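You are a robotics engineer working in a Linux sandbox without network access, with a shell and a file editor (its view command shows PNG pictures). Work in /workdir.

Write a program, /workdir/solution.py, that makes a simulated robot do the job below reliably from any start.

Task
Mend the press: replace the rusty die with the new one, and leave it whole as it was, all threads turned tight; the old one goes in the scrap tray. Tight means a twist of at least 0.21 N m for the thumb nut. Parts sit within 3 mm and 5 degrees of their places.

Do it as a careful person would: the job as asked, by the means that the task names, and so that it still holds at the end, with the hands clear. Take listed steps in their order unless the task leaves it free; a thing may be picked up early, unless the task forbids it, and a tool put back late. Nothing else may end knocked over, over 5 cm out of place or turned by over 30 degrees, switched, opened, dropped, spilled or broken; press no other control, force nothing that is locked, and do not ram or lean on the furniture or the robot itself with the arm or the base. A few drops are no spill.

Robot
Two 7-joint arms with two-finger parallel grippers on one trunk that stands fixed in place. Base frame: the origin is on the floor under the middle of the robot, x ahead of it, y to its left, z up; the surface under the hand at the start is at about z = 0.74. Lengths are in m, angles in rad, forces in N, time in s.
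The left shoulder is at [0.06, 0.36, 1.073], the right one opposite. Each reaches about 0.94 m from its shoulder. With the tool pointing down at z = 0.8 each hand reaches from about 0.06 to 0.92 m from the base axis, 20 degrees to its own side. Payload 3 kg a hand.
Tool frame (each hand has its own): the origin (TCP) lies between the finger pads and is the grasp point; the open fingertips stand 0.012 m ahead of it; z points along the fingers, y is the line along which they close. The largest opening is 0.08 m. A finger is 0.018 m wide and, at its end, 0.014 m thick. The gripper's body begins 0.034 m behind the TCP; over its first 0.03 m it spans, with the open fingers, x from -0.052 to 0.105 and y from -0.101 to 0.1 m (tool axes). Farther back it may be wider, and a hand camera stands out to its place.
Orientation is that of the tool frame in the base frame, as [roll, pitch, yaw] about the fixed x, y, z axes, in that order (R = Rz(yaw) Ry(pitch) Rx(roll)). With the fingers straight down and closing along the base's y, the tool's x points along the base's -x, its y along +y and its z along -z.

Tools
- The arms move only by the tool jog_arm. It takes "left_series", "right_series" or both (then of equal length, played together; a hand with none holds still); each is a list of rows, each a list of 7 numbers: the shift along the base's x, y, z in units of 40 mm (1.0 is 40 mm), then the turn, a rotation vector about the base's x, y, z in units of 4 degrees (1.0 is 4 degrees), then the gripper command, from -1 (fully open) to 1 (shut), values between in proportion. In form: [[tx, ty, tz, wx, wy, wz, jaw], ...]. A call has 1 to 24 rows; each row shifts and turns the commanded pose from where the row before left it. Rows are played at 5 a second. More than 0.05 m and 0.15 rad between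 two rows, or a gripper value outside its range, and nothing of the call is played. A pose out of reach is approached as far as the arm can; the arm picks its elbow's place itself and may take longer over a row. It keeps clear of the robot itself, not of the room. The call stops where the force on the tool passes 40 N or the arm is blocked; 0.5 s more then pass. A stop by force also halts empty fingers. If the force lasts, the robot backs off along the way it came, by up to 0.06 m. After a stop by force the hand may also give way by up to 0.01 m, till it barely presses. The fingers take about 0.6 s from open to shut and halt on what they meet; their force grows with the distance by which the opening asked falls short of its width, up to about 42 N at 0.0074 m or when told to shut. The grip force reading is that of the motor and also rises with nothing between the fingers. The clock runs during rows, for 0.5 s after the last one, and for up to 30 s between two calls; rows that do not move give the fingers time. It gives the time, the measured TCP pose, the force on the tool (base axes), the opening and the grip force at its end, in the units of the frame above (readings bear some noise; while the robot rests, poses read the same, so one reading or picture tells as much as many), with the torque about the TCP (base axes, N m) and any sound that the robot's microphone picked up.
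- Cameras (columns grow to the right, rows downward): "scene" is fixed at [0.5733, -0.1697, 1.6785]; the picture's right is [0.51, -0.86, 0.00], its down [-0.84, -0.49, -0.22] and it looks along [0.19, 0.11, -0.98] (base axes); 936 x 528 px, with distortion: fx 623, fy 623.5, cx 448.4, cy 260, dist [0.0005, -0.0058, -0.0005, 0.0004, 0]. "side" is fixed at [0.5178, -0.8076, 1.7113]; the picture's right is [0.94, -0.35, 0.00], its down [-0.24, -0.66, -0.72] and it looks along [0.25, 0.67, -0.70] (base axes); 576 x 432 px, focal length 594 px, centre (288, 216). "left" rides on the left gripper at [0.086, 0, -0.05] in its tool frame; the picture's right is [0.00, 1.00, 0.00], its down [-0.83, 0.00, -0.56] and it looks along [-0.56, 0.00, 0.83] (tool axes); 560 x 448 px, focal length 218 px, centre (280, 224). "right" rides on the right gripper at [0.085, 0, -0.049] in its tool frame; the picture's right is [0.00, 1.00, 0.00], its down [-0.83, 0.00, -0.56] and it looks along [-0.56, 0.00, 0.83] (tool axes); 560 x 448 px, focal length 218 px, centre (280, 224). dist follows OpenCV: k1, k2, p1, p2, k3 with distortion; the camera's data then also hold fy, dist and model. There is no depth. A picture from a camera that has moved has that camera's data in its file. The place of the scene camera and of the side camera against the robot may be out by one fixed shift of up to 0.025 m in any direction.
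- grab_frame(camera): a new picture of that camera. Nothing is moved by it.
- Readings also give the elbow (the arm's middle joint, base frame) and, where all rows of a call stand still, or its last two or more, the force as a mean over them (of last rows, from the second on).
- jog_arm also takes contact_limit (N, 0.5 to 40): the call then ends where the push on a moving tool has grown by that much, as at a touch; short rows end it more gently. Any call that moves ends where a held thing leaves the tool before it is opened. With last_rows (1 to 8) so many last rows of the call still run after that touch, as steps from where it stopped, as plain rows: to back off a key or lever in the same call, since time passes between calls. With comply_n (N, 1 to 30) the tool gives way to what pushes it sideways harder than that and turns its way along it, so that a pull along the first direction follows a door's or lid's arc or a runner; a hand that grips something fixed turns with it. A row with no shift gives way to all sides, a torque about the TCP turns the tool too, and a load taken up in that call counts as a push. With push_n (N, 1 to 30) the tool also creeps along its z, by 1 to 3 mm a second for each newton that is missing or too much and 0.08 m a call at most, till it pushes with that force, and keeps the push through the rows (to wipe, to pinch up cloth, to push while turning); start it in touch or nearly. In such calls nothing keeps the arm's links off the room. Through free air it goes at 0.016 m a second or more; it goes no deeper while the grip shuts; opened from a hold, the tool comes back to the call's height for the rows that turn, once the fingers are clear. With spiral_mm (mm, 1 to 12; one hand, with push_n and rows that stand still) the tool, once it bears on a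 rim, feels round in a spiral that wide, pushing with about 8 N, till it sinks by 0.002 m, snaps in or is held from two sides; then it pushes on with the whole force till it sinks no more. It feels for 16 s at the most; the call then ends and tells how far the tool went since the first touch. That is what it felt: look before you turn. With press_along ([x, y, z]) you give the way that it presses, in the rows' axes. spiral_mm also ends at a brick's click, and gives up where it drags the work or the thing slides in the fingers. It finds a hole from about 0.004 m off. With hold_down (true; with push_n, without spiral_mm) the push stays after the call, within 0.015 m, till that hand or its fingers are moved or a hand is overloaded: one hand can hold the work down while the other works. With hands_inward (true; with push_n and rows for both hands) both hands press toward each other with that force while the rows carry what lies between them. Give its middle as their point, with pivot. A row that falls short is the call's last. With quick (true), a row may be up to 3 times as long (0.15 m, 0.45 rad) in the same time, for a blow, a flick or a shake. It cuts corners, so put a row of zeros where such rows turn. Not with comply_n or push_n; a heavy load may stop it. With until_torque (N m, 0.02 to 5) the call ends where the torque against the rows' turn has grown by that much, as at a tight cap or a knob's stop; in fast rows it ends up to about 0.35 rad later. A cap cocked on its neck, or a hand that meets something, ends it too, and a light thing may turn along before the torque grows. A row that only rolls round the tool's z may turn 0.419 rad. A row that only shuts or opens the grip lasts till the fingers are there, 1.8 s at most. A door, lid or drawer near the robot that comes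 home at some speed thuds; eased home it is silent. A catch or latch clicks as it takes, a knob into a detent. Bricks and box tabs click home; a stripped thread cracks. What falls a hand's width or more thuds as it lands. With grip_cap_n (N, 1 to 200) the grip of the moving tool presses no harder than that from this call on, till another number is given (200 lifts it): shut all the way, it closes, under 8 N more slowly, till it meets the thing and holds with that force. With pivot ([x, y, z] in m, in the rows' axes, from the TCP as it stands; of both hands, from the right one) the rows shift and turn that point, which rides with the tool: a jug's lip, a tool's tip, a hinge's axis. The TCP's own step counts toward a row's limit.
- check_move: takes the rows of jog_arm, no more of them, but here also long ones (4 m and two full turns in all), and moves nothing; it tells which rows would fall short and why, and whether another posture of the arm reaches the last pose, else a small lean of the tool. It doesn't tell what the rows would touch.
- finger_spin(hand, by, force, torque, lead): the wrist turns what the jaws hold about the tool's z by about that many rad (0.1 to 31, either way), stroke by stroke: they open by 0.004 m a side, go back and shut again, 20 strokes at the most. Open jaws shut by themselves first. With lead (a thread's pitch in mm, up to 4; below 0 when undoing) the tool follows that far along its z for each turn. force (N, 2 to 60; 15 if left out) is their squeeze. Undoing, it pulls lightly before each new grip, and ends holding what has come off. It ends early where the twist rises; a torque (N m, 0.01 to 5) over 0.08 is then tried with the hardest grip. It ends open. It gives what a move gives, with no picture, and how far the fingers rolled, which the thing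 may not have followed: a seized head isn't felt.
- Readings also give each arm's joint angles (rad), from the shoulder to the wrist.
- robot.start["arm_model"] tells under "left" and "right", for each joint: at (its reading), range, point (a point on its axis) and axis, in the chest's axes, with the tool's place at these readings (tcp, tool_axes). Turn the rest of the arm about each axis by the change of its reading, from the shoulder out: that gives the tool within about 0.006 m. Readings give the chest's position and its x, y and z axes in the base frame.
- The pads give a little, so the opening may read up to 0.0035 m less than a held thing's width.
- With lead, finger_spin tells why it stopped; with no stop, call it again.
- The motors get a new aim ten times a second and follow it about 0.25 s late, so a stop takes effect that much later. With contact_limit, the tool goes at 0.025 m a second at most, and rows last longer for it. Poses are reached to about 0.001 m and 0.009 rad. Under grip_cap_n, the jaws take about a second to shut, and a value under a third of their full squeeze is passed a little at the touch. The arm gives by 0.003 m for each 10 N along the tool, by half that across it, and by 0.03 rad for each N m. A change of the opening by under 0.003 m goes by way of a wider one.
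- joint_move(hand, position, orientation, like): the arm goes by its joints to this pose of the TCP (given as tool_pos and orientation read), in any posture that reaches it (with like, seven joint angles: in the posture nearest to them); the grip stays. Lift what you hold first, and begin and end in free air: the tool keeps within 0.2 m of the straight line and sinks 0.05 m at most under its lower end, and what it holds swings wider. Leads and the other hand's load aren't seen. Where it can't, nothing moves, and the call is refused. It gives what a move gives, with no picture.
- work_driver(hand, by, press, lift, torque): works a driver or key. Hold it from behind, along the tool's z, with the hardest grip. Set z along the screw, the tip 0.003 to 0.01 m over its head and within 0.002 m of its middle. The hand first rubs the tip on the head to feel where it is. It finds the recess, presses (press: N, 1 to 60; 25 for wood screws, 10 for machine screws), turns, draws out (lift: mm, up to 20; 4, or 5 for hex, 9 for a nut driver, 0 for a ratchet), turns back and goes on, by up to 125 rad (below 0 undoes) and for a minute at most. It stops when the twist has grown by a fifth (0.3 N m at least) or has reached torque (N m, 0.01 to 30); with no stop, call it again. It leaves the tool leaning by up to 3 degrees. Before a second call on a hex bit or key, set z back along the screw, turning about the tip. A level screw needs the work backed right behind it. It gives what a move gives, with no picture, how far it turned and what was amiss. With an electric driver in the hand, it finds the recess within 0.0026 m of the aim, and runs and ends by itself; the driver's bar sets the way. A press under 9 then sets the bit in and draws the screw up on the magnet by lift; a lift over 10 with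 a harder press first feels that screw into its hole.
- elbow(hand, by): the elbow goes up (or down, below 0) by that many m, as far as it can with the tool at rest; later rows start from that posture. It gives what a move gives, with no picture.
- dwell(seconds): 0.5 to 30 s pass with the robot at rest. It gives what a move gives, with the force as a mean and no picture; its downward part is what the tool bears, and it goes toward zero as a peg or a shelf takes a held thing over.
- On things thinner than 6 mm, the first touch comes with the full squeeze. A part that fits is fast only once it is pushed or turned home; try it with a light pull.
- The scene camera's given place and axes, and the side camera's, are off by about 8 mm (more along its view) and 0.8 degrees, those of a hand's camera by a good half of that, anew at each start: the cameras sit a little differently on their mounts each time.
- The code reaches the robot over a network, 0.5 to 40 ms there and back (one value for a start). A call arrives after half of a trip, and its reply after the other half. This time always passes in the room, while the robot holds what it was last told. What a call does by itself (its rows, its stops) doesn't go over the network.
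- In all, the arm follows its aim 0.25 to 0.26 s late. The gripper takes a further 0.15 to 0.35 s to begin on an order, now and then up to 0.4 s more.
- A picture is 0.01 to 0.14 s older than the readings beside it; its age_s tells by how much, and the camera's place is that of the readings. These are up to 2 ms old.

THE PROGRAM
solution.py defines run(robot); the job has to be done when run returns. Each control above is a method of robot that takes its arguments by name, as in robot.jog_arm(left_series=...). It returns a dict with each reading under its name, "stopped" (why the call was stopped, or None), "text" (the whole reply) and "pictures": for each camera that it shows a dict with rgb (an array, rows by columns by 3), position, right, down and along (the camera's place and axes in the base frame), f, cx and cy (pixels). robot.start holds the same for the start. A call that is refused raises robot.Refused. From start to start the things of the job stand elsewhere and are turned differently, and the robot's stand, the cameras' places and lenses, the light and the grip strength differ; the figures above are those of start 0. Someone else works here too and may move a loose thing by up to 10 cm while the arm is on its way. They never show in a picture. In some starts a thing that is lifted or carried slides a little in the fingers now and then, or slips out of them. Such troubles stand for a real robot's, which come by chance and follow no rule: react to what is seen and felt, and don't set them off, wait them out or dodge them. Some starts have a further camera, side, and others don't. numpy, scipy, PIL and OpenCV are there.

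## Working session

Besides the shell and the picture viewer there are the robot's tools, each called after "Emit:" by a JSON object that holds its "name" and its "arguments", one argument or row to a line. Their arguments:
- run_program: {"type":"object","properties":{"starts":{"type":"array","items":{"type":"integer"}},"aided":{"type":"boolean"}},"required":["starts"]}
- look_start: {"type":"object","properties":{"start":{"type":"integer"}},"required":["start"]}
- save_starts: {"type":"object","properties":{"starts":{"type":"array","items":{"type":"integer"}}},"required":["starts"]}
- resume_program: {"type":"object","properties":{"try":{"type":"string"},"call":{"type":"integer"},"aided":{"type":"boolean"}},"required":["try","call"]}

Start 0 reads:
t: 0.0
left_tool_pos: [0.6517, 0.2499, 1.0327]
left_orientation: [3.142, 0.0, -3.142]
left_ft_force: [0.4, -0.8, -0.1]
left_ft_torque: [0.0, -0.02, -0.01]
left_opening: 0.0798
left_finger_force: 0.1
left_joint angles: [0.113, 0.195, 0.073, 1.916, -0.017, 1.03, 0.195]
left_elbow: [0.2014, 0.3363, 1.3645]
right_tool_pos: [0.5631, -0.2975, 1.0703]
right_orientation: [3.141, 0.0, -3.141]
right_ft_force: [-0.8, 0.1, 0.1]
right_ft_torque: [0.0, 0.01, -0.02]
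right_opening: 0.0801
right_finger_force: 0.1
right_joint angles: [0.066, -0.117, 0.056, 2.208, 0.007, 1.051, 0.117]
right_elbow: [0.1021, -0.3509, 1.3943]
chest position: [-0.0, -0.0, 1.073]
chest axes: [[1.0, 0.0, 0.0], [0.0, 1.0, 0.0], [0.0, 0.0, 1.0]]
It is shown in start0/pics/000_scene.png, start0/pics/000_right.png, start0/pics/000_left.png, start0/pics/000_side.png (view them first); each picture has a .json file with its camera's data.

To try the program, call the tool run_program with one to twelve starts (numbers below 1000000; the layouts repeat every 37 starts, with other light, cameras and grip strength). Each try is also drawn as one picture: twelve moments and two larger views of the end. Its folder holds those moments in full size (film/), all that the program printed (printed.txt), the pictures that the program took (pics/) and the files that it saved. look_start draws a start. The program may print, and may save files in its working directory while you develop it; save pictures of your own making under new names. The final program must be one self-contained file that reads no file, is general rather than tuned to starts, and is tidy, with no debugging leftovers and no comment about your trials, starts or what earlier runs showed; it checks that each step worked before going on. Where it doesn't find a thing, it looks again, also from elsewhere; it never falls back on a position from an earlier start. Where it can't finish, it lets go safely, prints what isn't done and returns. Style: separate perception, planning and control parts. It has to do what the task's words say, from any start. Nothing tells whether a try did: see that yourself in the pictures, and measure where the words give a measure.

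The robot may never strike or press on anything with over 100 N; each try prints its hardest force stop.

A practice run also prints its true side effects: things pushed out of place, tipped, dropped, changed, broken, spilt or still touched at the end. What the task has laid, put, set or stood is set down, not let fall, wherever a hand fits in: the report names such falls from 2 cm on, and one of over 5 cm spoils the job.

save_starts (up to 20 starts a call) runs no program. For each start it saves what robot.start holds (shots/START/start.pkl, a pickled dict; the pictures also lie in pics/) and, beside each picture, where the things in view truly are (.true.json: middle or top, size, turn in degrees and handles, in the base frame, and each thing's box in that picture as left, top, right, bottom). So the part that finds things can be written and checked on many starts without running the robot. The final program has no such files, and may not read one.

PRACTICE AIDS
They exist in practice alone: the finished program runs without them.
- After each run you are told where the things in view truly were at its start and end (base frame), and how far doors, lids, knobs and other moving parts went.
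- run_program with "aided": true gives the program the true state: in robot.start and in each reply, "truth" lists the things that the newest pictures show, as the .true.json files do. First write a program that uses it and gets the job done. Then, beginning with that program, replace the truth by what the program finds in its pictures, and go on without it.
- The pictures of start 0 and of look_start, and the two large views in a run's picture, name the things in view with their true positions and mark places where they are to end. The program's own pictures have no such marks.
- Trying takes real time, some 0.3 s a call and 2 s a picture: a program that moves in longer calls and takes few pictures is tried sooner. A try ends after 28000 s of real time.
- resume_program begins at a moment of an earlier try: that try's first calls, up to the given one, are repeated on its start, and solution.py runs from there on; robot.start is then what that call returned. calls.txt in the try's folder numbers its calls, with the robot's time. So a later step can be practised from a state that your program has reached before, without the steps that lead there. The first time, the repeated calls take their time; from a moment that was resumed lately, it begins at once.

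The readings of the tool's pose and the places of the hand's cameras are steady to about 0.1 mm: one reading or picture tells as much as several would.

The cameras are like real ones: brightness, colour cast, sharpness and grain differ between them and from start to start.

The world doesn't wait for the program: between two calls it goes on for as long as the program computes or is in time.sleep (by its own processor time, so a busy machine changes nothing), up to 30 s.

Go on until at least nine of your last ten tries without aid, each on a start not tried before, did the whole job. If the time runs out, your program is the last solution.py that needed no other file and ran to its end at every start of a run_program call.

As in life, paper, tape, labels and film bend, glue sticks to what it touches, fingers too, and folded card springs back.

```bash
cd /workdir; ls -laR . | head -50; for f in start0/pics/*.json; do echo $f; cat $f; echo; done; nproc; python3 -c "import cv2, numpy, scipy, sys; print(cv2.__version__, numpy.__version__, scipy.__version__, sys.version)"; pip list 2>/dev/null
```

```text
.:
total 16
drwxr-xr-x  4 agent agent 4096 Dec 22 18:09 .
drwxr-xr-x 22 root  root  4096 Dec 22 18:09 ..
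drwxr-xr-x  2 agent agent 4096 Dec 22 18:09 pics
drwxr-xr-x  3 agent agent 4096 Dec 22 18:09 start0

./pics:
total 8
drwxr-xr-x 2 agent agent 4096 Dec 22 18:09 .
drwxr-xr-x 4 agent agent 4096 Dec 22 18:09 ..

./start0:
total 12
drwxr-xr-x 3 agent agent 4096 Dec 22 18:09 .
drwxr-xr-x 4 agent agent 4096 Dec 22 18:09 ..
drwxr-xr-x 2 agent agent 4096 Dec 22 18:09 pics

./start0/pics:
total 1484
drwxr-xr-x 2 agent agent   4096 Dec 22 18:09 .
drwxr-xr-x 3 agent agent   4096 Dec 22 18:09 ..
-rw-r--r-- 1 agent agent    197 Jan  1  1970 000_left.json
-rw-r--r-- 1 agent agent 306718 Jan  1  1970 000_left.png
-rw-r--r-- 1 agent agent    197 Jan  1  1970 000_right.json
-rw-r--r-- 1 agent agent 284486 Jan  1  1970 000_right.png
-rw-r--r-- 1 agent agent    278 Jan  1  1970 000_scene.json
-rw-r--r-- 1 agent agent 569085 Jan  1  1970 000_scene.png
-rw-r--r-- 1 agent agent    197 Jan  1  1970 000_side.json
-rw-r--r-- 1 agent agent 328233 Jan  1  1970 000_side.png
start0/pics/000_left.json
{"position": [0.5655, 0.2509, 1.0827], "right": [-0.0012, 1.0, -0.0012], "down": [0.8266, 0.0017, 0.5627], "along": [0.5627, -0.0004, -0.8266], "f": 217.5, "cx": 280.0, "cy": 224.0, "age_s": 0.022}
start0/pics/000_right.json
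{"position": [0.4782, -0.2984, 1.1195], "right": [-0.0011, 1.0, -0.001], "down": [0.8268, 0.0015, 0.5625], "along": [0.5625, -0.0002, -0.8268], "f": 217.5, "cx": 280.0, "cy": 224.0, "age_s": 0.018}
start0/pics/000_scene.json
{"position": [0.5733, -0.1697, 1.6785], "right": [0.5068, -0.8621, 0.0], "down": [-0.8408, -0.4943, -0.2206], "along": [0.1901, 0.1118, -0.9754], "f": 623.0, "cx": 448.4, "cy": 260.0, "fy": 623.5, "dist": [0.0005, -0.0058, -0.0005, 0.0004, 0], "model": "radial", "age_s": 0.045}
start0/pics/000_side.json
{"position": [0.5178, -0.8076, 1.7113], "right": [0.9385, -0.3454, 0.0], "down": [-0.241, -0.655, -0.7162], "along": [0.2474, 0.6721, -0.6979], "f": 593.5, "cx": 288.0, "cy": 216.0, "age_s": 0.032}
2
4.12.0 2.3.5 1.16.1 3.13.15 (main, Aug  5 2026, 12:25:43) [GCC 15.3.0]
```

View /workdir/start0/pics/000_scene.png

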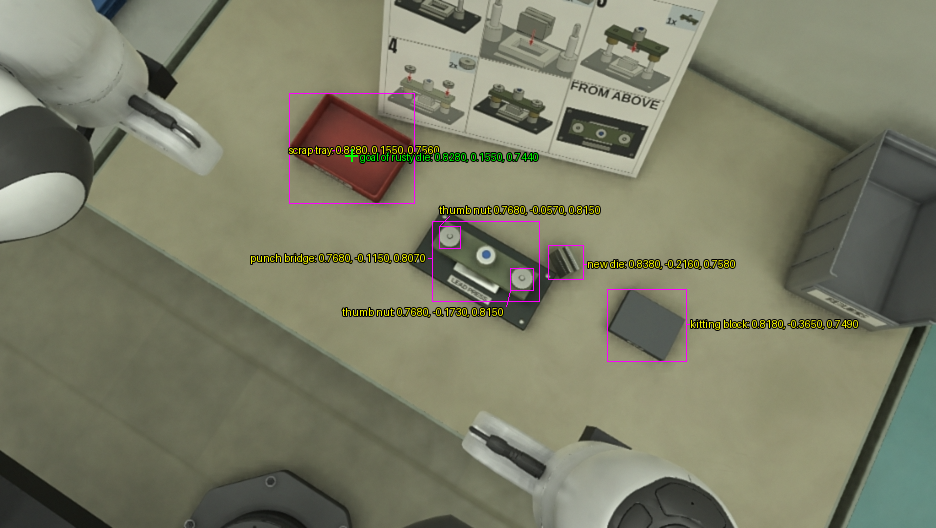

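View /workdir/start0/pics/000_right.png

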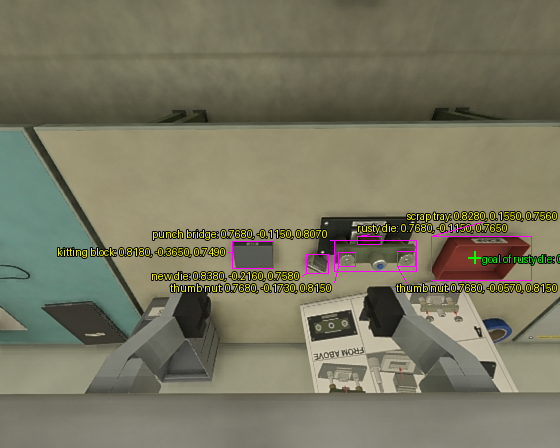

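View /workdir/start0/pics/000_left.png

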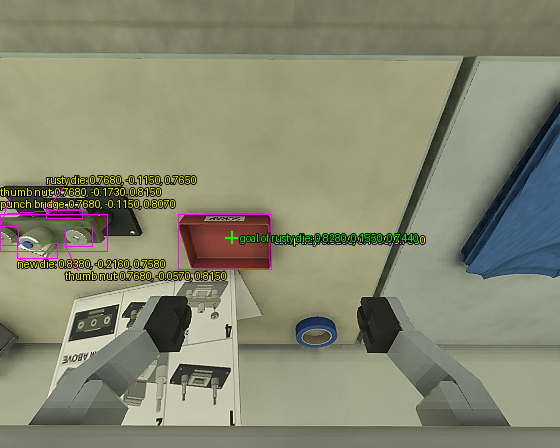

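View /workdir/start0/pics/000_side.png

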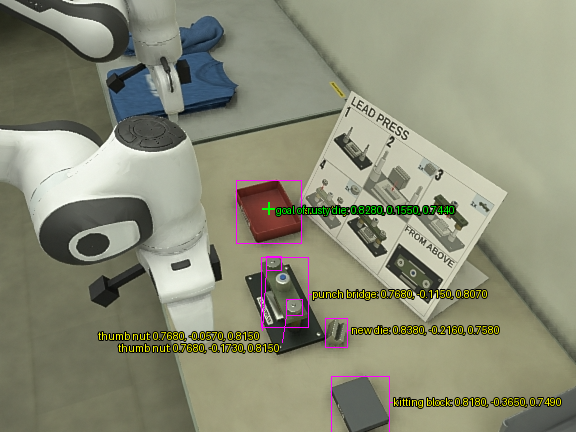

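Emit:
{"name": "save_starts", "arguments": {
  "starts": [0,1,2,3,4,5,6,7,8,9,10,11,12,13,14,15,16,17,18,19]
}}

```text
shots/0: start.pkl, pics/000_scene.true.json, pics/000_right.true.json, pics/000_left.true.json, pics/000_side.true.json
shots/1: start.pkl, pics/000_scene.true.json, pics/000_right.true.json, pics/000_left.true.json, pics/000_side.true.json
shots/2: start.pkl, pics/000_scene.true.json, pics/000_right.true.json, pics/000_left.true.json, pics/000_side.true.json
shots/3: start.pkl, pics/000_scene.true.json, pics/000_right.true.json, pics/000_left.true.json, pics/000_side.true.json
shots/4: start.pkl, pics/000_scene.true.json, pics/000_right.true.json, pics/000_left.true.json, pics/000_side.true.json
shots/5: start.pkl, pics/000_scene.true.json, pics/000_right.true.json, pics/000_left.true.json, pics/000_side.true.json
shots/6: start.pkl, pics/000_scene.true.json, pics/000_right.true.json, pics/000_left.true.json, pics/000_side.true.json
shots/7: start.pkl, pics/000_scene.true.json, pics/000_right.true.json, pics/000_left.true.json, pics/000_side.true.json
shots/8: start.pkl, pics/000_scene.true.json, pics/000_right.true.json, pics/000_left.true.json, pics/000_side.true.json
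shots/9: start.pkl, pics/000_scene.true.json, pics/000_right.true.json, pics/000_left.true.json, pics/000_side.true.json
shots/10: start.pkl, pics/000_scene.true.json, pics/000_right.true.json, pics/000_left.true.json, pics/000_side.true.json
shots/11: start.pkl, pics/000_scene.true.json, pics/000_right.true.json, pics/000_left.true.json, pics/000_side.true.json
shots/12: start.pkl, pics/000_scene.true.json, pics/000_right.true.json, pics/000_left.true.json, pics/000_side.true.json
shots/13: start.pkl, pics/000_scene.true.json, pics/000_right.true.json, pics/000_left.true.json, pics/000_side.true.json
shots/14: start.pkl, pics/000_scene.true.json, pics/000_right.true.json, pics/000_left.true.json, pics/000_side.true.json
shots/15: start.pkl, pics/000_scene.true.json, pics/000_right.true.json, pics/000_left.true.json, pics/000_side.true.json
shots/16: start.pkl, pics/000_scene.true.json, pics/000_right.true.json, pics/000_left.true.json, pics/000_side.true.json
shots/17: start.pkl, pics/000_scene.true.json, pics/000_right.true.json, pics/000_left.true.json, pics/000_side.true.json
shots/18: start.pkl, pics/000_scene.true.json, pics/000_right.true.json, pics/000_left.true.json, pics/000_side.true.json
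shots/19: start.pkl, pics/000_scene.true.json, pics/000_right.true.json, pics/000_left.true.json, pics/000_side.true.json
```

```bash
cd /workdir; ls -R shots/0; cat shots/0/pics/000_scene.true.json; echo; cat shots/0/pics/000_right.true.json; python3 -c "
import pickle
d=pickle.load(open('shots/0/start.pkl','rb'))
for k,v in d.items():
    if k=='pictures':
        for c,p in v.items(): print(c,{a:(b if a!='rgb' else b.shape) for a,b in p.items()})
    else: print(k,repr(v))
"
```

```text
shots/0:
pics
start.pkl

shots/0/pics:
000_left.json
000_left.png
000_left.true.json
000_right.json
000_right.png
000_right.true.json
000_scene.json
000_scene.png
000_scene.true.json
000_side.json
000_side.png
000_side.true.json
{"time_s": 0.0, "things": [{"name": "new die", "centre": [0.838, -0.216, 0.758], "size": [0.04, 0.026, 0.027], "yaw": -125.0, "tilt": 30, "foot_top_z": [0.739, 0.776], "box": [548, 245, 583, 279]}, {"name": "punch bridge", "centre": [0.768, -0.115, 0.807], "size": [0.152, 0.042, 0.066], "yaw": -90.0, "tilt": 0, "foot_top_z": [0.774, 0.84], "box": [432, 221, 539, 301]}, {"name": "thumb nut", "centre": [0.768, -0.057, 0.815], "size": [0.03, 0.03, 0.014], "yaw": -90.0, "tilt": 0, "foot_top_z": [0.808, 0.822], "box": [439, 226, 460, 248]}, {"name": "thumb nut", "centre": [0.768, -0.173, 0.815], "size": [0.03, 0.03, 0.014], "yaw": -90.0, "tilt": 0, "foot_top_z": [0.808, 0.822], "box": [510, 268, 533, 290]}, {"name": "rusty die", "centre": [0.768, -0.115, 0.765], "size": [0.04, 0.026, 0.027], "yaw": -90.0, "tilt": 0, "foot_top_z": [0.752, 0.779]}, {"name": "former scrap", "top": [0.828, 0.155, 0.744], "size": [0.154, 0.104], "yaw": -90.0}, {"name": "scrap tray", "centre": [0.828, 0.155, 0.756], "size": [0.16, 0.11, 0.032], "yaw": -90.0, "tilt": 0, "foot_top_z": [0.74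, 0.772], "box": [289, 93, 414, 203]}, {"name": "kitting block", "centre": [0.818, -0.365, 0.749], "size": [0.09, 0.07, 0.018], "yaw": -90.0, "tilt": 0, "foot_top_z": [0.74, 0.758], "box": [607, 289, 686, 361]}]}
{"time_s": 0.0, "things": [{"name": "new die", "centre": [0.838, -0.216, 0.758], "size": [0.04, 0.026, 0.027], "yaw": -125.0, "tilt": 30, "foot_top_z": [0.739, 0.776], "box": [306, 254, 328, 273]}, {"name": "punch bridge", "centre": [0.768, -0.115, 0.807], "size": [0.152, 0.042, 0.066], "yaw": -90.0, "tilt": 0, "foot_top_z": [0.774, 0.84], "box": [334, 240, 416, 271]}, {"name": "thumb nut", "centre": [0.768, -0.057, 0.815], "size": [0.03, 0.03, 0.014], "yaw": -90.0, "tilt": 0, "foot_top_z": [0.808, 0.822], "box": [397, 251, 415, 266]}, {"name": "thumb nut", "centre": [0.768, -0.173, 0.815], "size": [0.03, 0.03, 0.014], "yaw": -90.0, "tilt": 0, "foot_top_z": [0.808, 0.822], "box": [338, 252, 355, 266]}, {"name": "rusty die", "centre": [0.768, -0.115, 0.765], "size": [0.04, 0.026, 0.027], "yaw": -90.0, "tilt": 0, "foot_top_z": [0.752, 0.779], "box": [357, 236, 381, 244]}, {"name": "former scrap", "top": [0.828, 0.155, 0.744], "size": [0.154, 0.104], "yaw": -90.0}, {"name": "scrap tray", "centre": [0.828, 0.155, 0.756], "size": [0.16, 0.11, 0.032], "yaw": -90.0, "tilt": 0, "foot_top_z": [0.74, 0.772], "box": [431, 236, 531, 280]}, {"name": "kitting block", "centre": [0.818, -0.365, 0.749], "size": [0.09, 0.07, 0.018], "yaw": -90.0, "tilt": 0, "foot_top_z": [0.74, 0.758], "box": [232, 241, 273, 268]}]}stopped None
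text 't: 0.0\nleft_tool_pos: [0.6517, 0.2499, 1.0327]\nleft_orientation: [3.142, 0.0, -3.142]\nleft_ft_force: [0.4, -0.8, -0.1]\nleft_ft_torque: [0.0, -0.02, -0.01]\nleft_opening: 0.0798\nleft_finger_force: 0.1\nleft_joint angles: [0.113, 0.195, 0.073, 1.916, -0.017, 1.03, 0.195]\nleft_elbow: [0.2014, 0.3363, 1.3645]\nright_tool_pos: [0.5631, -0.2975, 1.0703]\nright_orientation: [3.141, 0.0, -3.141]\nright_ft_force: [-0.8, 0.1, 0.1]\nright_ft_torque: [0.0, 0.01, -0.02]\nright_opening: 0.0801\nright_finger_force: 0.1\nright_joint angles: [0.066, -0.117, 0.056, 2.208, 0.007, 1.051, 0.117]\nright_elbow: [0.1021, -0.3509, 1.3943]\nchest position: [-0.0, -0.0, 1.073]\nchest axes: [[1.0, 0.0, 0.0], [0.0, 1.0, 0.0], [0.0, 0.0, 1.0]]'
t 0.0
left_tool_pos [0.6517, 0.2499, 1.0327]
left_orientation [3.142, 0.0, -3.142]
left_ft_force [0.4, -0.8, -0.1]
left_ft_torque [0.0, -0.02, -0.01]
left_opening 0.0798
left_finger_force 0.1
left_joint angles [0.113, 0.195, 0.073, 1.916, -0.017, 1.03, 0.195]
left_elbow [0.2014, 0.3363, 1.3645]
right_tool_pos [0.5631, -0.2975, 1.0703]
right_orientation [3.141, 0.0, -3.141]
right_ft_force [-0.8, 0.1, 0.1]
right_ft_torque [0.0, 0.01, -0.02]
right_opening 0.0801
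right_finger_force 0.1
right_joint angles [0.066, -0.117, 0.056, 2.208, 0.007, 1.051, 0.117]
right_elbow [0.1021, -0.3509, 1.3943]
chest position [-0.0, -0.0, 1.073]
chest axes [[1.0, 0.0, 0.0], [0.0, 1.0, 0.0], [0.0, 0.0, 1.0]]
scene {'position': array([ 0.5733, -0.1697,  1.6785]), 'right': array([ 0.5068, -0.8621,  0.    ]), 'down': array([-0.8408, -0.4943, -0.2206]), 'along': array([ 0.1901,  0.1118, -0.9754]), 'f': 623.0, 'cx': 448.4, 'cy': 260.0, 'fy': 623.5, 'dist': array([ 0.0005, -0.0058, -0.0005,  0.0004,  0.    ]), 'model': 'radial', 'age_s': 0.045, 'rgb': (528, 936, 3)}
right {'position': array([ 0.4782, -0.2984,  1.1195]), 'right': array([-0.0011,  1.    , -0.001 ]), 'down': array([0.8268, 0.0015, 0.5625]), 'along': array([ 5.625e-01, -2.000e-04, -8.268e-01]), 'f': 217.5, 'cx': 280.0, 'cy': 224.0, 'age_s': 0.018, 'rgb': (448, 560, 3)}
left {'position': array([0.5655, 0.2509, 1.0827]), 'right': array([-0.0012,  1.    , -0.0012]), 'down': array([0.8266, 0.0017, 0.5627]), 'along': array([ 5.627e-01, -4.000e-04, -8.266e-01]), 'f': 217.5, 'cx': 280.0, 'cy': 224.0, 'age_s': 0.022, 'rgb': (448, 560, 3)}
side {'position': array([ 0.5178, -0.8076,  1.7113]), 'right': array([ 0.9385, -0.3454,  0.    ]), 'down': array([-0.241 , -0.655 , -0.7162]), 'along': array([ 0.2474,  0.6721, -0.6979]), 'f': 593.5, 'cx': 288.0, 'cy': 216.0, 'age_s': 0.032, 'rgb': (432, 576, 3)}
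arm_model {'left': {'at': [0.1138, 0.196, 0.07418, 1.91655, -0.01676, 1.02957, 0.1953], 'range': [[-2.86234, 2.86234], [-1.72788, 1.72788], [-2.86234, 2.86234], [0.10472, 3.03687], [-2.86234, 2.86234], [-0.57596, 3.12414], [-3.64774, 2.07694]], 'point': [[0.06, 0.36, 0.0], [0.06, 0.36, 0.0], [0.1211, 0.353, 0.31], [0.2006, 0.3378, 0.2939], [0.5654, 0.2671, 0.1668], [0.5654, 0.2671, 0.1668], [0.6518, 0.25, 0.0598]], 'axis': [[0.0, 0.0, -1.0], [0.1136, 0.9935, 0.0], [-0.1935, 0.0221, -0.9809], [0.1854, 0.9826, -0.0144], [-0.8408, 0.1662, 0.5152], [0.1939, 0.981, 0.0], [0.0, 0.0, 1.0]], 'slides': [False, False, False, False, False, False, False], 'tcp': [0.6518, 0.25, -0.0402], 'tool_axes': [[-1.0, -0.0001, 0.0], [-0.0001, 1.0, 0.0], [0.0, 0.0, -1.0]]}, 'right': {'at': [0.0658, -0.11781, 0.05585, 2.20819, 0.0075, 1.05104, 0.11746], 'range': [[-2.86234, 2.86234], [-1.72788, 1.72788], [-2.86234, 2.86234], [0.10472, 3.03687], [-2.86234, 2.86234], [-0.57596, 3.12414], [-3.64774, 2.07694]], 'point': [[0.06, -0.36, 0.0], [0.06, -0.36, 0.0], [0.0229, -0.3624, 0.3138], [0.1043, -0.3525, 0.3235], [0.4759, -0.3079, 0.2043], [0.4759, -0.3079, 0.2043], [0.5633, -0.2976, 0.0973]], 'axis': [[0.0, 0.0, 1.0], [-0.0658, 0.9978, 0.0], [-0.1173, -0.0077, 0.9931], [-0.121, 0.9926, -0.0066], [0.8619, 0.1018, -0.4967], [-0.1173, 0.9931, 0.0], [0.0, 0.0, -1.0]], 'slides': [False, False, False, False, False, False, False], 'tcp': [0.5633, -0.2976, -0.0027], 'tool_axes': [[-1.0, -0.0001, 0.0], [-0.0001, 1.0, 0.0], [0.0, 0.0, -1.0]]}}
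```

Emit:
{"name": "save_starts", "arguments": {
  "starts": [20,21,22,23,24,25,26,27,28,29,30,31,32,33,34,35,36]
}}

```text
shots/20: start.pkl, pics/000_scene.true.json, pics/000_right.true.json, pics/000_left.true.json, pics/000_side.true.json
shots/21: start.pkl, pics/000_scene.true.json, pics/000_right.true.json, pics/000_left.true.json, pics/000_side.true.json
shots/22: start.pkl, pics/000_scene.true.json, pics/000_right.true.json, pics/000_left.true.json, pics/000_side.true.json
shots/23: start.pkl, pics/000_scene.true.json, pics/000_right.true.json, pics/000_left.true.json, pics/000_side.true.json
shots/24: start.pkl, pics/000_scene.true.json, pics/000_right.true.json, pics/000_left.true.json, pics/000_side.true.json
shots/25: start.pkl, pics/000_scene.true.json, pics/000_right.true.json, pics/000_left.true.json, pics/000_side.true.json
shots/26: start.pkl, pics/000_scene.true.json, pics/000_right.true.json, pics/000_left.true.json, pics/000_side.true.json
shots/27: start.pkl, pics/000_scene.true.json, pics/000_right.true.json, pics/000_left.true.json, pics/000_side.true.json
shots/28: start.pkl, pics/000_scene.true.json, pics/000_right.true.json, pics/000_left.true.json, pics/000_side.true.json
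shots/29: start.pkl, pics/000_scene.true.json, pics/000_right.true.json, pics/000_left.true.json, pics/000_side.true.json
shots/30: start.pkl, pics/000_scene.true.json, pics/000_right.true.json, pics/000_left.true.json, pics/000_side.true.json
shots/31: start.pkl, pics/000_scene.true.json, pics/000_right.true.json, pics/000_left.true.json, pics/000_side.true.json
shots/32: start.pkl, pics/000_scene.true.json, pics/000_right.true.json, pics/000_left.true.json, pics/000_side.true.json
shots/33: start.pkl, pics/000_scene.true.json, pics/000_right.true.json, pics/000_left.true.json, pics/000_side.true.json
shots/34: start.pkl, pics/000_scene.true.json, pics/000_right.true.json, pics/000_left.true.json, pics/000_side.true.json
shots/35: start.pkl, pics/000_scene.true.json, pics/000_right.true.json, pics/000_left.true.json, pics/000_side.true.json
shots/36: start.pkl, pics/000_scene.true.json, pics/000_right.true.json, pics/000_left.true.json, pics/000_side.true.json
```

```bash
cd /workdir; mkdir -p dev view; cat > dev/summ.py <<'E'
import json,glob,pickle
for s in range(37):
    d=pickle.load(open(f'shots/{s}/start.pkl','rb'))
    th={}
    for c in ['scene','side','left','right']:
        try: t=json.load(open(f'shots/{s}/pics/000_{c}.true.json'))
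        except: continue
        n=0
        for x in t['things']:
            nm=x['name']
            if nm=='thumb nut': nm+=str(x['centre'])
            th.setdefault(nm,x)
    print('==',s,[k for k in d if k in('scene','side','left','right')],d['left_tool_pos'],d['right_tool_pos'],d['chest position'],d['scene']['position'])
    for k,x in th.items():
        if k=='former scrap': continue
        print('   ',x['name'],x.get('centre',x.get('top')),x['size'],x['yaw'],x.get('tilt'),x.get('foot_top_z'))
E
python3 dev/summ.py | head -170
```

```text
Traceback (most recent call last):
  File "/workdir/dev/summ.py", line 13, in <module>
    print('==',s,[k for k in d if k in('scene','side','left','right')],d['left_tool_pos'],d['right_tool_pos'],d['chest position'],d['scene']['position'])
                                                                                                                                  ~^^^^^^^^^
KeyError: 'scene'
```

```bash
cd /workdir; cat > dev/mont.py <<'E'
import pickle,cv2,numpy as np
for k in range(4):
    ims=[]
    for s in range(k*9,k*9+9):
        d=pickle.load(open(f'shots/{s}/start.pkl','rb'))
        im=cv2.resize(d['scene']['rgb'][...,::-1],(624,352),interpolation=cv2.INTER_AREA).copy()
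        cv2.putText(im,str(s)+str(d['scene']['rgb'].shape),(5,20),0,0.7,(0,255,255),2)
        ims.append(im)
    cv2.imwrite(f'view/m{k}.png',np.vstack([np.hstack(ims[i*3:i*3+3]) for i in range(3)]))
E
python3 dev/mont.py
```

```text
Traceback (most recent call last):
  File "/workdir/dev/mont.py", line 6, in <module>
    im=cv2.resize(d['scene']['rgb'][...,::-1],(624,352),interpolation=cv2.INTER_AREA).copy()
                  ~^^^^^^^^^
KeyError: 'scene'
```

```bash
cd /workdir; sed -i "s/d\['scene'\]/d['pictures']['scene']/g; s/\[k for k in d if/[k for k in d['pictures'] if/" dev/summ.py dev/mont.py; python3 dev/summ.py | head -130; python3 dev/mont.py
```

```text
== 0 ['scene', 'right', 'left', 'side'] [0.6517, 0.2499, 1.0327] [0.5631, -0.2975, 1.0703] [-0.0, -0.0, 1.073] [ 0.5733 -0.1697  1.6785]
    new die [0.838, -0.216, 0.758] [0.04, 0.026, 0.027] -125.0 30 [0.739, 0.776]
    punch bridge [0.768, -0.115, 0.807] [0.152, 0.042, 0.066] -90.0 0 [0.774, 0.84]
    thumb nut [0.768, -0.057, 0.815] [0.03, 0.03, 0.014] -90.0 0 [0.808, 0.822]
    thumb nut [0.768, -0.173, 0.815] [0.03, 0.03, 0.014] -90.0 0 [0.808, 0.822]
    rusty die [0.768, -0.115, 0.765] [0.04, 0.026, 0.027] -90.0 0 [0.752, 0.779]
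    scrap tray [0.828, 0.155, 0.756] [0.16, 0.11, 0.032] -90.0 0 [0.74, 0.772]
    kitting block [0.818, -0.365, 0.749] [0.09, 0.07, 0.018] -90.0 0 [0.74, 0.758]
== 1 ['scene', 'right', 'left', 'side'] [0.5478, 0.2873, 1.1072] [0.5571, -0.2104, 1.1117] [0.0, -0.0002, 1.073] [ 0.5578 -0.194   1.671 ]
    new die [0.699, -0.163, 0.753] [0.04, 0.026, 0.027] 63.0 0 [0.74, 0.767]
    punch bridge [0.768, -0.015, 0.807] [0.152, 0.042, 0.066] -90.0 0 [0.774, 0.84]
    thumb nut [0.768, 0.043, 0.815] [0.03, 0.03, 0.014] -90.0 0 [0.808, 0.822]
    thumb nut [0.768, -0.073, 0.815] [0.03, 0.03, 0.014] -90.0 0 [0.808, 0.822]
    rusty die [0.768, -0.015, 0.765] [0.04, 0.026, 0.027] -90.0 0 [0.752, 0.779]
    kitting block [0.818, -0.265, 0.749] [0.09, 0.07, 0.018] -90.0 0 [0.74, 0.758]
== 2 ['scene', 'right', 'left', 'side'] [0.5214, 0.2595, 1.0458] [0.6311, -0.2515, 1.0612] [0.0001, -0.0, 1.0729] [0.4745 0.181  1.7155]
    new die [0.742, -0.233, 0.771] [0.04, 0.026, 0.027] -89.0 0 [0.758, 0.785]
    punch bridge [0.768, 0.035, 0.807] [0.152, 0.042, 0.066] -90.0 0 [0.774, 0.84]
    thumb nut [0.768, 0.093, 0.815] [0.03, 0.03, 0.014] -90.0 0 [0.808, 0.822]
    thumb nut [0.768, -0.023, 0.815] [0.03, 0.03, 0.014] -90.0 0 [0.808, 0.822]
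    rusty die [0.768, 0.035, 0.765] [0.04, 0.026, 0.027] -90.0 0 [0.752, 0.779]
    kitting block [0.767, -0.196, 0.749] [0.09, 0.07, 0.018] -98.0 0 [0.74, 0.758]
    scrap tray [0.828, 0.305, 0.756] [0.16, 0.11, 0.032] -90.0 0 [0.74, 0.772]
== 3 ['scene', 'right', 'left', 'side'] [0.5988, 0.1156, 1.0212] [0.5093, -0.334, 1.0459] [-0.0002, -0.0, 1.073] [0.5812 0.0689 1.7362]
    new die [0.726, -0.265, 0.753] [0.04, 0.026, 0.027] -34.0 0 [0.74, 0.767]
    punch bridge [0.768, -0.115, 0.807] [0.152, 0.042, 0.066] -90.0 0 [0.774, 0.84]
    thumb nut [0.768, -0.057, 0.815] [0.03, 0.03, 0.014] -90.0 0 [0.808, 0.822]
    thumb nut [0.768, -0.173, 0.815] [0.03, 0.03, 0.014] -90.0 0 [0.808, 0.822]
    rusty die [0.768, -0.115, 0.765] [0.04, 0.026, 0.027] -90.0 0 [0.752, 0.779]
    scrap tray [0.828, 0.155, 0.756] [0.16, 0.11, 0.032] -90.0 0 [0.74, 0.772]
    kitting block [0.818, -0.365, 0.749] [0.09, 0.07, 0.018] -90.0 0 [0.74, 0.758]
== 4 ['scene', 'right', 'left', 'side'] [0.6371, 0.2675, 1.0373] [0.5968, -0.1458, 1.0293] [-0.0001, -0.0001, 1.073] [0.4221 0.0227 1.7446]
    new die [0.676, -0.063, 0.753] [0.04, 0.026, 0.027] 25.0 0 [0.74, 0.767]
    punch bridge [0.768, 0.035, 0.807] [0.152, 0.042, 0.066] -90.0 0 [0.774, 0.84]
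    thumb nut [0.768, 0.093, 0.815] [0.03, 0.03, 0.014] -90.0 0 [0.808, 0.822]
    thumb nut [0.768, -0.023, 0.815] [0.03, 0.03, 0.014] -90.0 0 [0.808, 0.822]
    rusty die [0.768, 0.035, 0.765] [0.04, 0.026, 0.027] -90.0 0 [0.752, 0.779]
    scrap tray [0.828, 0.305, 0.756] [0.16, 0.11, 0.032] -90.0 0 [0.74, 0.772]
    kitting block [0.818, -0.215, 0.749] [0.09, 0.07, 0.018] -90.0 0 [0.74, 0.758]
== 5 ['scene', 'right', 'left', 'side'] [0.5677, 0.2614, 1.0553] [0.4981, -0.2034, 1.0631] [0.0001, 0.0002, 1.0731] [ 0.4827 -0.0078  1.7057]
    new die [0.862, 0.002, 0.753] [0.04, 0.026, 0.027] 91.0 0 [0.74, 0.767]
    punch bridge [0.768, -0.065, 0.807] [0.152, 0.042, 0.066] -90.0 0 [0.774, 0.84]
    thumb nut [0.768, -0.007, 0.815] [0.03, 0.03, 0.014] -90.0 0 [0.808, 0.822]
    thumb nut [0.768, -0.123, 0.815] [0.03, 0.03, 0.014] -90.0 0 [0.808, 0.822]
    rusty die [0.768, -0.065, 0.765] [0.04, 0.026, 0.027] -90.0 0 [0.752, 0.779]
    scrap tray [0.828, 0.205, 0.756] [0.16, 0.11, 0.032] -90.0 0 [0.74, 0.772]
== 6 ['scene', 'right', 'left', 'side'] [0.4853, 0.1815, 1.0711] [0.4835, -0.2126, 1.0152] [-0.0001, -0.0001, 1.0729] [0.5242 0.1332 1.6717]
    new die [0.876, -0.146, 0.753] [0.04, 0.026, 0.027] 53.0 0 [0.74, 0.767]
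    punch bridge [0.768, -0.115, 0.807] [0.152, 0.042, 0.066] -90.0 0 [0.774, 0.84]
    thumb nut [0.768, -0.057, 0.815] [0.03, 0.03, 0.014] -90.0 0 [0.808, 0.822]
    thumb nut [0.768, -0.173, 0.815] [0.03, 0.03, 0.014] -90.0 0 [0.808, 0.822]
    rusty die [0.768, -0.115, 0.765] [0.04, 0.026, 0.027] -90.0 0 [0.752, 0.779]
== 7 ['scene', 'right', 'left', 'side'] [0.5374, 0.296, 1.0307] [0.5334, -0.1955, 1.123] [-0.0, 0.0, 1.073] [0.5073 0.1694 1.731 ]
    new die [0.693, -0.142, 0.753] [0.04, 0.026, 0.027] 30.0 0 [0.74, 0.767]
    punch bridge [0.768, 0.035, 0.807] [0.152, 0.042, 0.066] -90.0 0 [0.774, 0.84]
    thumb nut [0.768, 0.093, 0.815] [0.03, 0.03, 0.014] -90.0 0 [0.808, 0.822]
    thumb nut [0.768, -0.023, 0.815] [0.03, 0.03, 0.014] -90.0 0 [0.808, 0.822]
    rusty die [0.768, 0.035, 0.765] [0.04, 0.026, 0.027] -90.0 0 [0.752, 0.779]
    scrap tray [0.828, 0.305, 0.756] [0.16, 0.11, 0.032] -90.0 0 [0.74, 0.772]
== 8 ['scene', 'right', 'left', 'side'] [0.4734, 0.2372, 1.0313] [0.5934, -0.1846, 1.0332] [-0.0001, 0.0, 1.073] [ 0.5556 -0.1973  1.6826]
    new die [0.8, -0.148, 0.753] [0.04, 0.026, 0.027] 13.0 0 [0.74, 0.767]
    punch bridge [0.768, -0.015, 0.807] [0.152, 0.042, 0.066] -90.0 0 [0.774, 0.84]
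    thumb nut [0.768, 0.043, 0.815] [0.03, 0.03, 0.014] -90.0 0 [0.808, 0.822]
    thumb nut [0.768, -0.073, 0.815] [0.03, 0.03, 0.014] -90.0 0 [0.808, 0.822]
    rusty die [0.768, -0.015, 0.765] [0.04, 0.026, 0.027] -90.0 0 [0.752, 0.779]
    kitting block [0.818, -0.265, 0.749] [0.09, 0.07, 0.018] -90.0 0 [0.74, 0.758]
== 9 ['scene', 'right', 'left', 'side'] [0.6193, 0.3164, 1.104] [0.5046, -0.1292, 1.1089] [0.0001, -0.0001, 1.0731] [ 0.5231 -0.0545  1.6932]
    new die [0.671, -0.03, 0.753] [0.04, 0.026, 0.027] -121.0 0 [0.74, 0.767]
    punch bridge [0.768, 0.035, 0.807] [0.152, 0.042, 0.066] -90.0 0 [0.774, 0.84]
    thumb nut [0.768, 0.093, 0.815] [0.03, 0.03, 0.014] -90.0 0 [0.808, 0.822]
    thumb nut [0.768, -0.023, 0.815] [0.03, 0.03, 0.014] -90.0 0 [0.808, 0.822]
    rusty die [0.768, 0.035, 0.765] [0.04, 0.026, 0.027] -90.0 0 [0.752, 0.779]
    scrap tray [0.828, 0.305, 0.756] [0.16, 0.11, 0.032] -90.0 0 [0.74, 0.772]
== 10 ['scene', 'right', 'left', 'side'] [0.5621, 0.1672, 1.091] [0.514, -0.2067, 1.0494] [-0.0001, 0.0001, 1.0729] [ 0.4838 -0.0399  1.7008]
    new die [0.718, -0.231, 0.753] [0.04, 0.026, 0.027] -98.0 0 [0.74, 0.767]
    punch bridge [0.768, -0.065, 0.807] [0.152, 0.042, 0.066] -90.0 0 [0.774, 0.84]
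    thumb nut [0.768, -0.007, 0.815] [0.03, 0.03, 0.014] -90.0 0 [0.808, 0.822]
    thumb nut [0.768, -0.123, 0.815] [0.03, 0.03, 0.014] -90.0 0 [0.808, 0.822]
    rusty die [0.768, -0.065, 0.765] [0.04, 0.026, 0.027] -90.0 0 [0.752, 0.779]
    scrap tray [0.828, 0.205, 0.756] [0.16, 0.11, 0.032] -90.0 0 [0.74, 0.772]
    kitting block [0.818, -0.315, 0.749] [0.09, 0.07, 0.018] -90.0 0 [0.74, 0.758]
== 11 ['scene', 'right', 'left', 'side'] [0.5514, 0.3325, 1.0317] [0.5114, -0.1706, 1.1022] [0.0, -0.0003, 1.0732] [ 0.4879 -0.0226  1.7144]
    new die [0.746, -0.08, 0.753] [0.04, 0.026, 0.027] -129.0 0 [0.74, 0.767]
    punch bridge [0.768, 0.085, 0.807] [0.152, 0.042, 0.066] -90.0 0 [0.774, 0.84]
    thumb nut [0.768, 0.143, 0.815] [0.03, 0.03, 0.014] -90.0 0 [0.808, 0.822]
    thumb nut [0.768, 0.027, 0.815] [0.03, 0.03, 0.014] -90.0 0 [0.808, 0.822]
    rusty die [0.768, 0.085, 0.765] [0.04, 0.026, 0.027] -90.0 0 [0.752, 0.779]
    scrap tray [0.828, 0.355, 0.756] [0.16, 0.11, 0.032] -90.0 0 [0.74, 0.772]
== 12 ['scene', 'right', 'left', 'side'] [0.5306, 0.2244, 1.0589] [0.51, -0.1854, 1.1153] [0.0, -0.0, 1.073] [0.632  0.1341 1.7255]
    new die [0.699, -0.224, 0.753] [0.04, 0.026, 0.027] 46.0 0 [0.74, 0.767]
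    punch bridge [0.768, -0.015, 0.807] [0.152, 0.042, 0.066] -90.0 0 [0.774, 0.84]
    thumb nut [0.768, 0.043, 0.815] [0.03, 0.03, 0.014] -90.0 0 [0.808, 0.822]
    thumb nut [0.768, -0.073, 0.815] [0.03, 0.03, 0.014] -90.0 0 [0.808, 0.822]
    rusty die [0.768, -0.015, 0.765] [0.04, 0.026, 0.027] -90.0 0 [0.752, 0.779]
    scrap tray [0.828, 0.255, 0.756] [0.16, 0.11, 0.032] -90.0 0 [0.74, 0.772]
== 13 ['scene', 'right', 'left', 'side'] [0.4529, 0.2552, 1.1164] [0.6334, -0.2853, 1.0175] [-0.0, 0.0001, 1.0728] [ 0.5552 -0.0259  1.7573]
    new die [0.859, -0.068, 0.753] [0.04, 0.026, 0.027] -164.0 0 [0.74, 0.767]
    punch bridge [0.768, 0.035, 0.807] [0.152, 0.042, 0.066] -90.0 0 [0.774, 0.84]
    thumb nut [0.768, 0.093, 0.815] [0.03, 0.03, 0.014] -90.0 0 [0.808, 0.822]
    thumb nut [0.768, -0.023, 0.815] [0.03, 0.03, 0.014] -90.0 0 [0.808, 0.822]
    rusty die [0.768, 0.035, 0.765] [0.04, 0.026, 0.027] -90.0 0 [0.752, 0.779]
    kitting block [0.818, -0.215, 0.749] [0.09, 0.07, 0.018] -90.0 0 [0.74, 0.758]
== 14 ['scene', 'right', 'left', 'side'] [0.532, 0.2183, 1.0979] [0.5352, -0.2699, 1.0608] [-0.0, -0.0, 1.0731] [ 0.5138 -0.0035  1.7133]
    new die [0.829, -0.144, 0.753] [0.04, 0.026, 0.027] -166.0 0 [0.74, 0.767]
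    punch bridge [0.768, -0.015, 0.807] [0.152, 0.042, 0.066] -90.0 0 [0.774, 0.84]
    thumb nut [0.768, 0.043, 0.815] [0.03, 0.03, 0.014] -90.0 0 [0.808, 0.822]
    thumb nut [0.768, -0.073, 0.815] [0.03, 0.03, 0.014] -90.0 0 [0.808, 0.822]
    rusty die [0.768, -0.015, 0.765] [0.04, 0.026, 0.027] -90.0 0 [0.752, 0.779]
    kitting block [0.818, -0.265, 0.749] [0.09, 0.07, 0.018] -90.0 0 [0.74, 0.758]
== 15 ['scene', 'right', 'left', 'side'] [0.4689, 0.2126, 1.0393] [0.6317, -0.2254, 1.0192] [0.0001, 0.0, 1.0731] [0.3997 0.1215 1.7096]
    new die [0.883, -0.303, 0.753] [0.04, 0.026, 0.027] -46.0 0 [0.74, 0.767]
    punch bridge [0.768, -0.015, 0.807] [0.152, 0.042, 0.066] -90.0 0 [0.774, 0.84]
    thumb nut [0.768, 0.043, 0.815] [0.03, 0.03, 0.014] -90.0 0 [0.808, 0.822]
    thumb nut [0.768, -0.073, 0.815] [0.03, 0.03, 0.014] -90.0 0 [0.808, 0.822]
    rusty die [0.768, -0.015, 0.765] [0.04, 0.026, 0.027] -90.0 0 [0.752, 0.779]
    kitting block [0.818, -0.265, 0.749] [0.09, 0.07, 0.018] -90.0 0 [0.74, 0.758]
== 16 ['scene', 'right', 'left', 'side'] [0.5724, 0.2721, 1.0649] [0.4785, -0.2806, 1.123] [-0.0001, 0.0001, 1.073] [0.5338 0.1183 1.7511]
    new die [0.773, -0.344, 0.753] [0.04, 0.026, 0.027] -4.0 0 [0.74, 0.767]
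    punch bridge [0.768, -0.015, 0.807] [0.152, 0.042, 0.066] -90.0 0 [0.774, 0.84]
    thumb nut [0.768, 0.043, 0.815] [0.03, 0.03, 0.014] -90.0 0 [0.808, 0.822]
    thumb nut [0.768, -0.073, 0.815] [0.03, 0.03, 0.014] -90.0 0 [0.808, 0.822]
    rusty die [0.768, -0.015, 0.765] [0.04, 0.026, 0.027] -90.0 0 [0.752, 0.779]
    scrap tray [0.828, 0.255, 0.756] [0.16, 0.11, 0.032] -90.0 0 [0.74, 0.772]
== 17 ['scene', 'right', 'left', 'side'] [0.5667, 0.2501, 1.081] [0.5952, -0.2093, 1.0755] [-0.0, -0.0002, 1.0731] [ 4.0800e-01 -3.0000e-04  1.6928e+00]
    new die [0.685, 0.025, 0.753] [0.04, 0.026, 0.027] 45.0 0 [0.74, 0.767]
    punch bridge [0.768, -0.015, 0.807] [0.152, 0.042, 0.066] -90.0 0 [0.774, 0.84]
    thumb nut [0.768, 0.043, 0.815] [0.03, 0.03, 0.014] -90.0 0 [0.808, 0.822]
    thumb nut [0.768, -0.073, 0.815] [0.03, 0.03, 0.014] -90.0 0 [0.808, 0.822]
    rusty die [0.768, -0.015, 0.765] [0.04, 0.026, 0.027] -90.0 0 [0.752, 0.779]
    kitting block [0.818, -0.265, 0.749] [0.09, 0.07, 0.018] -90.0 0 [0.74, 0.758]
```

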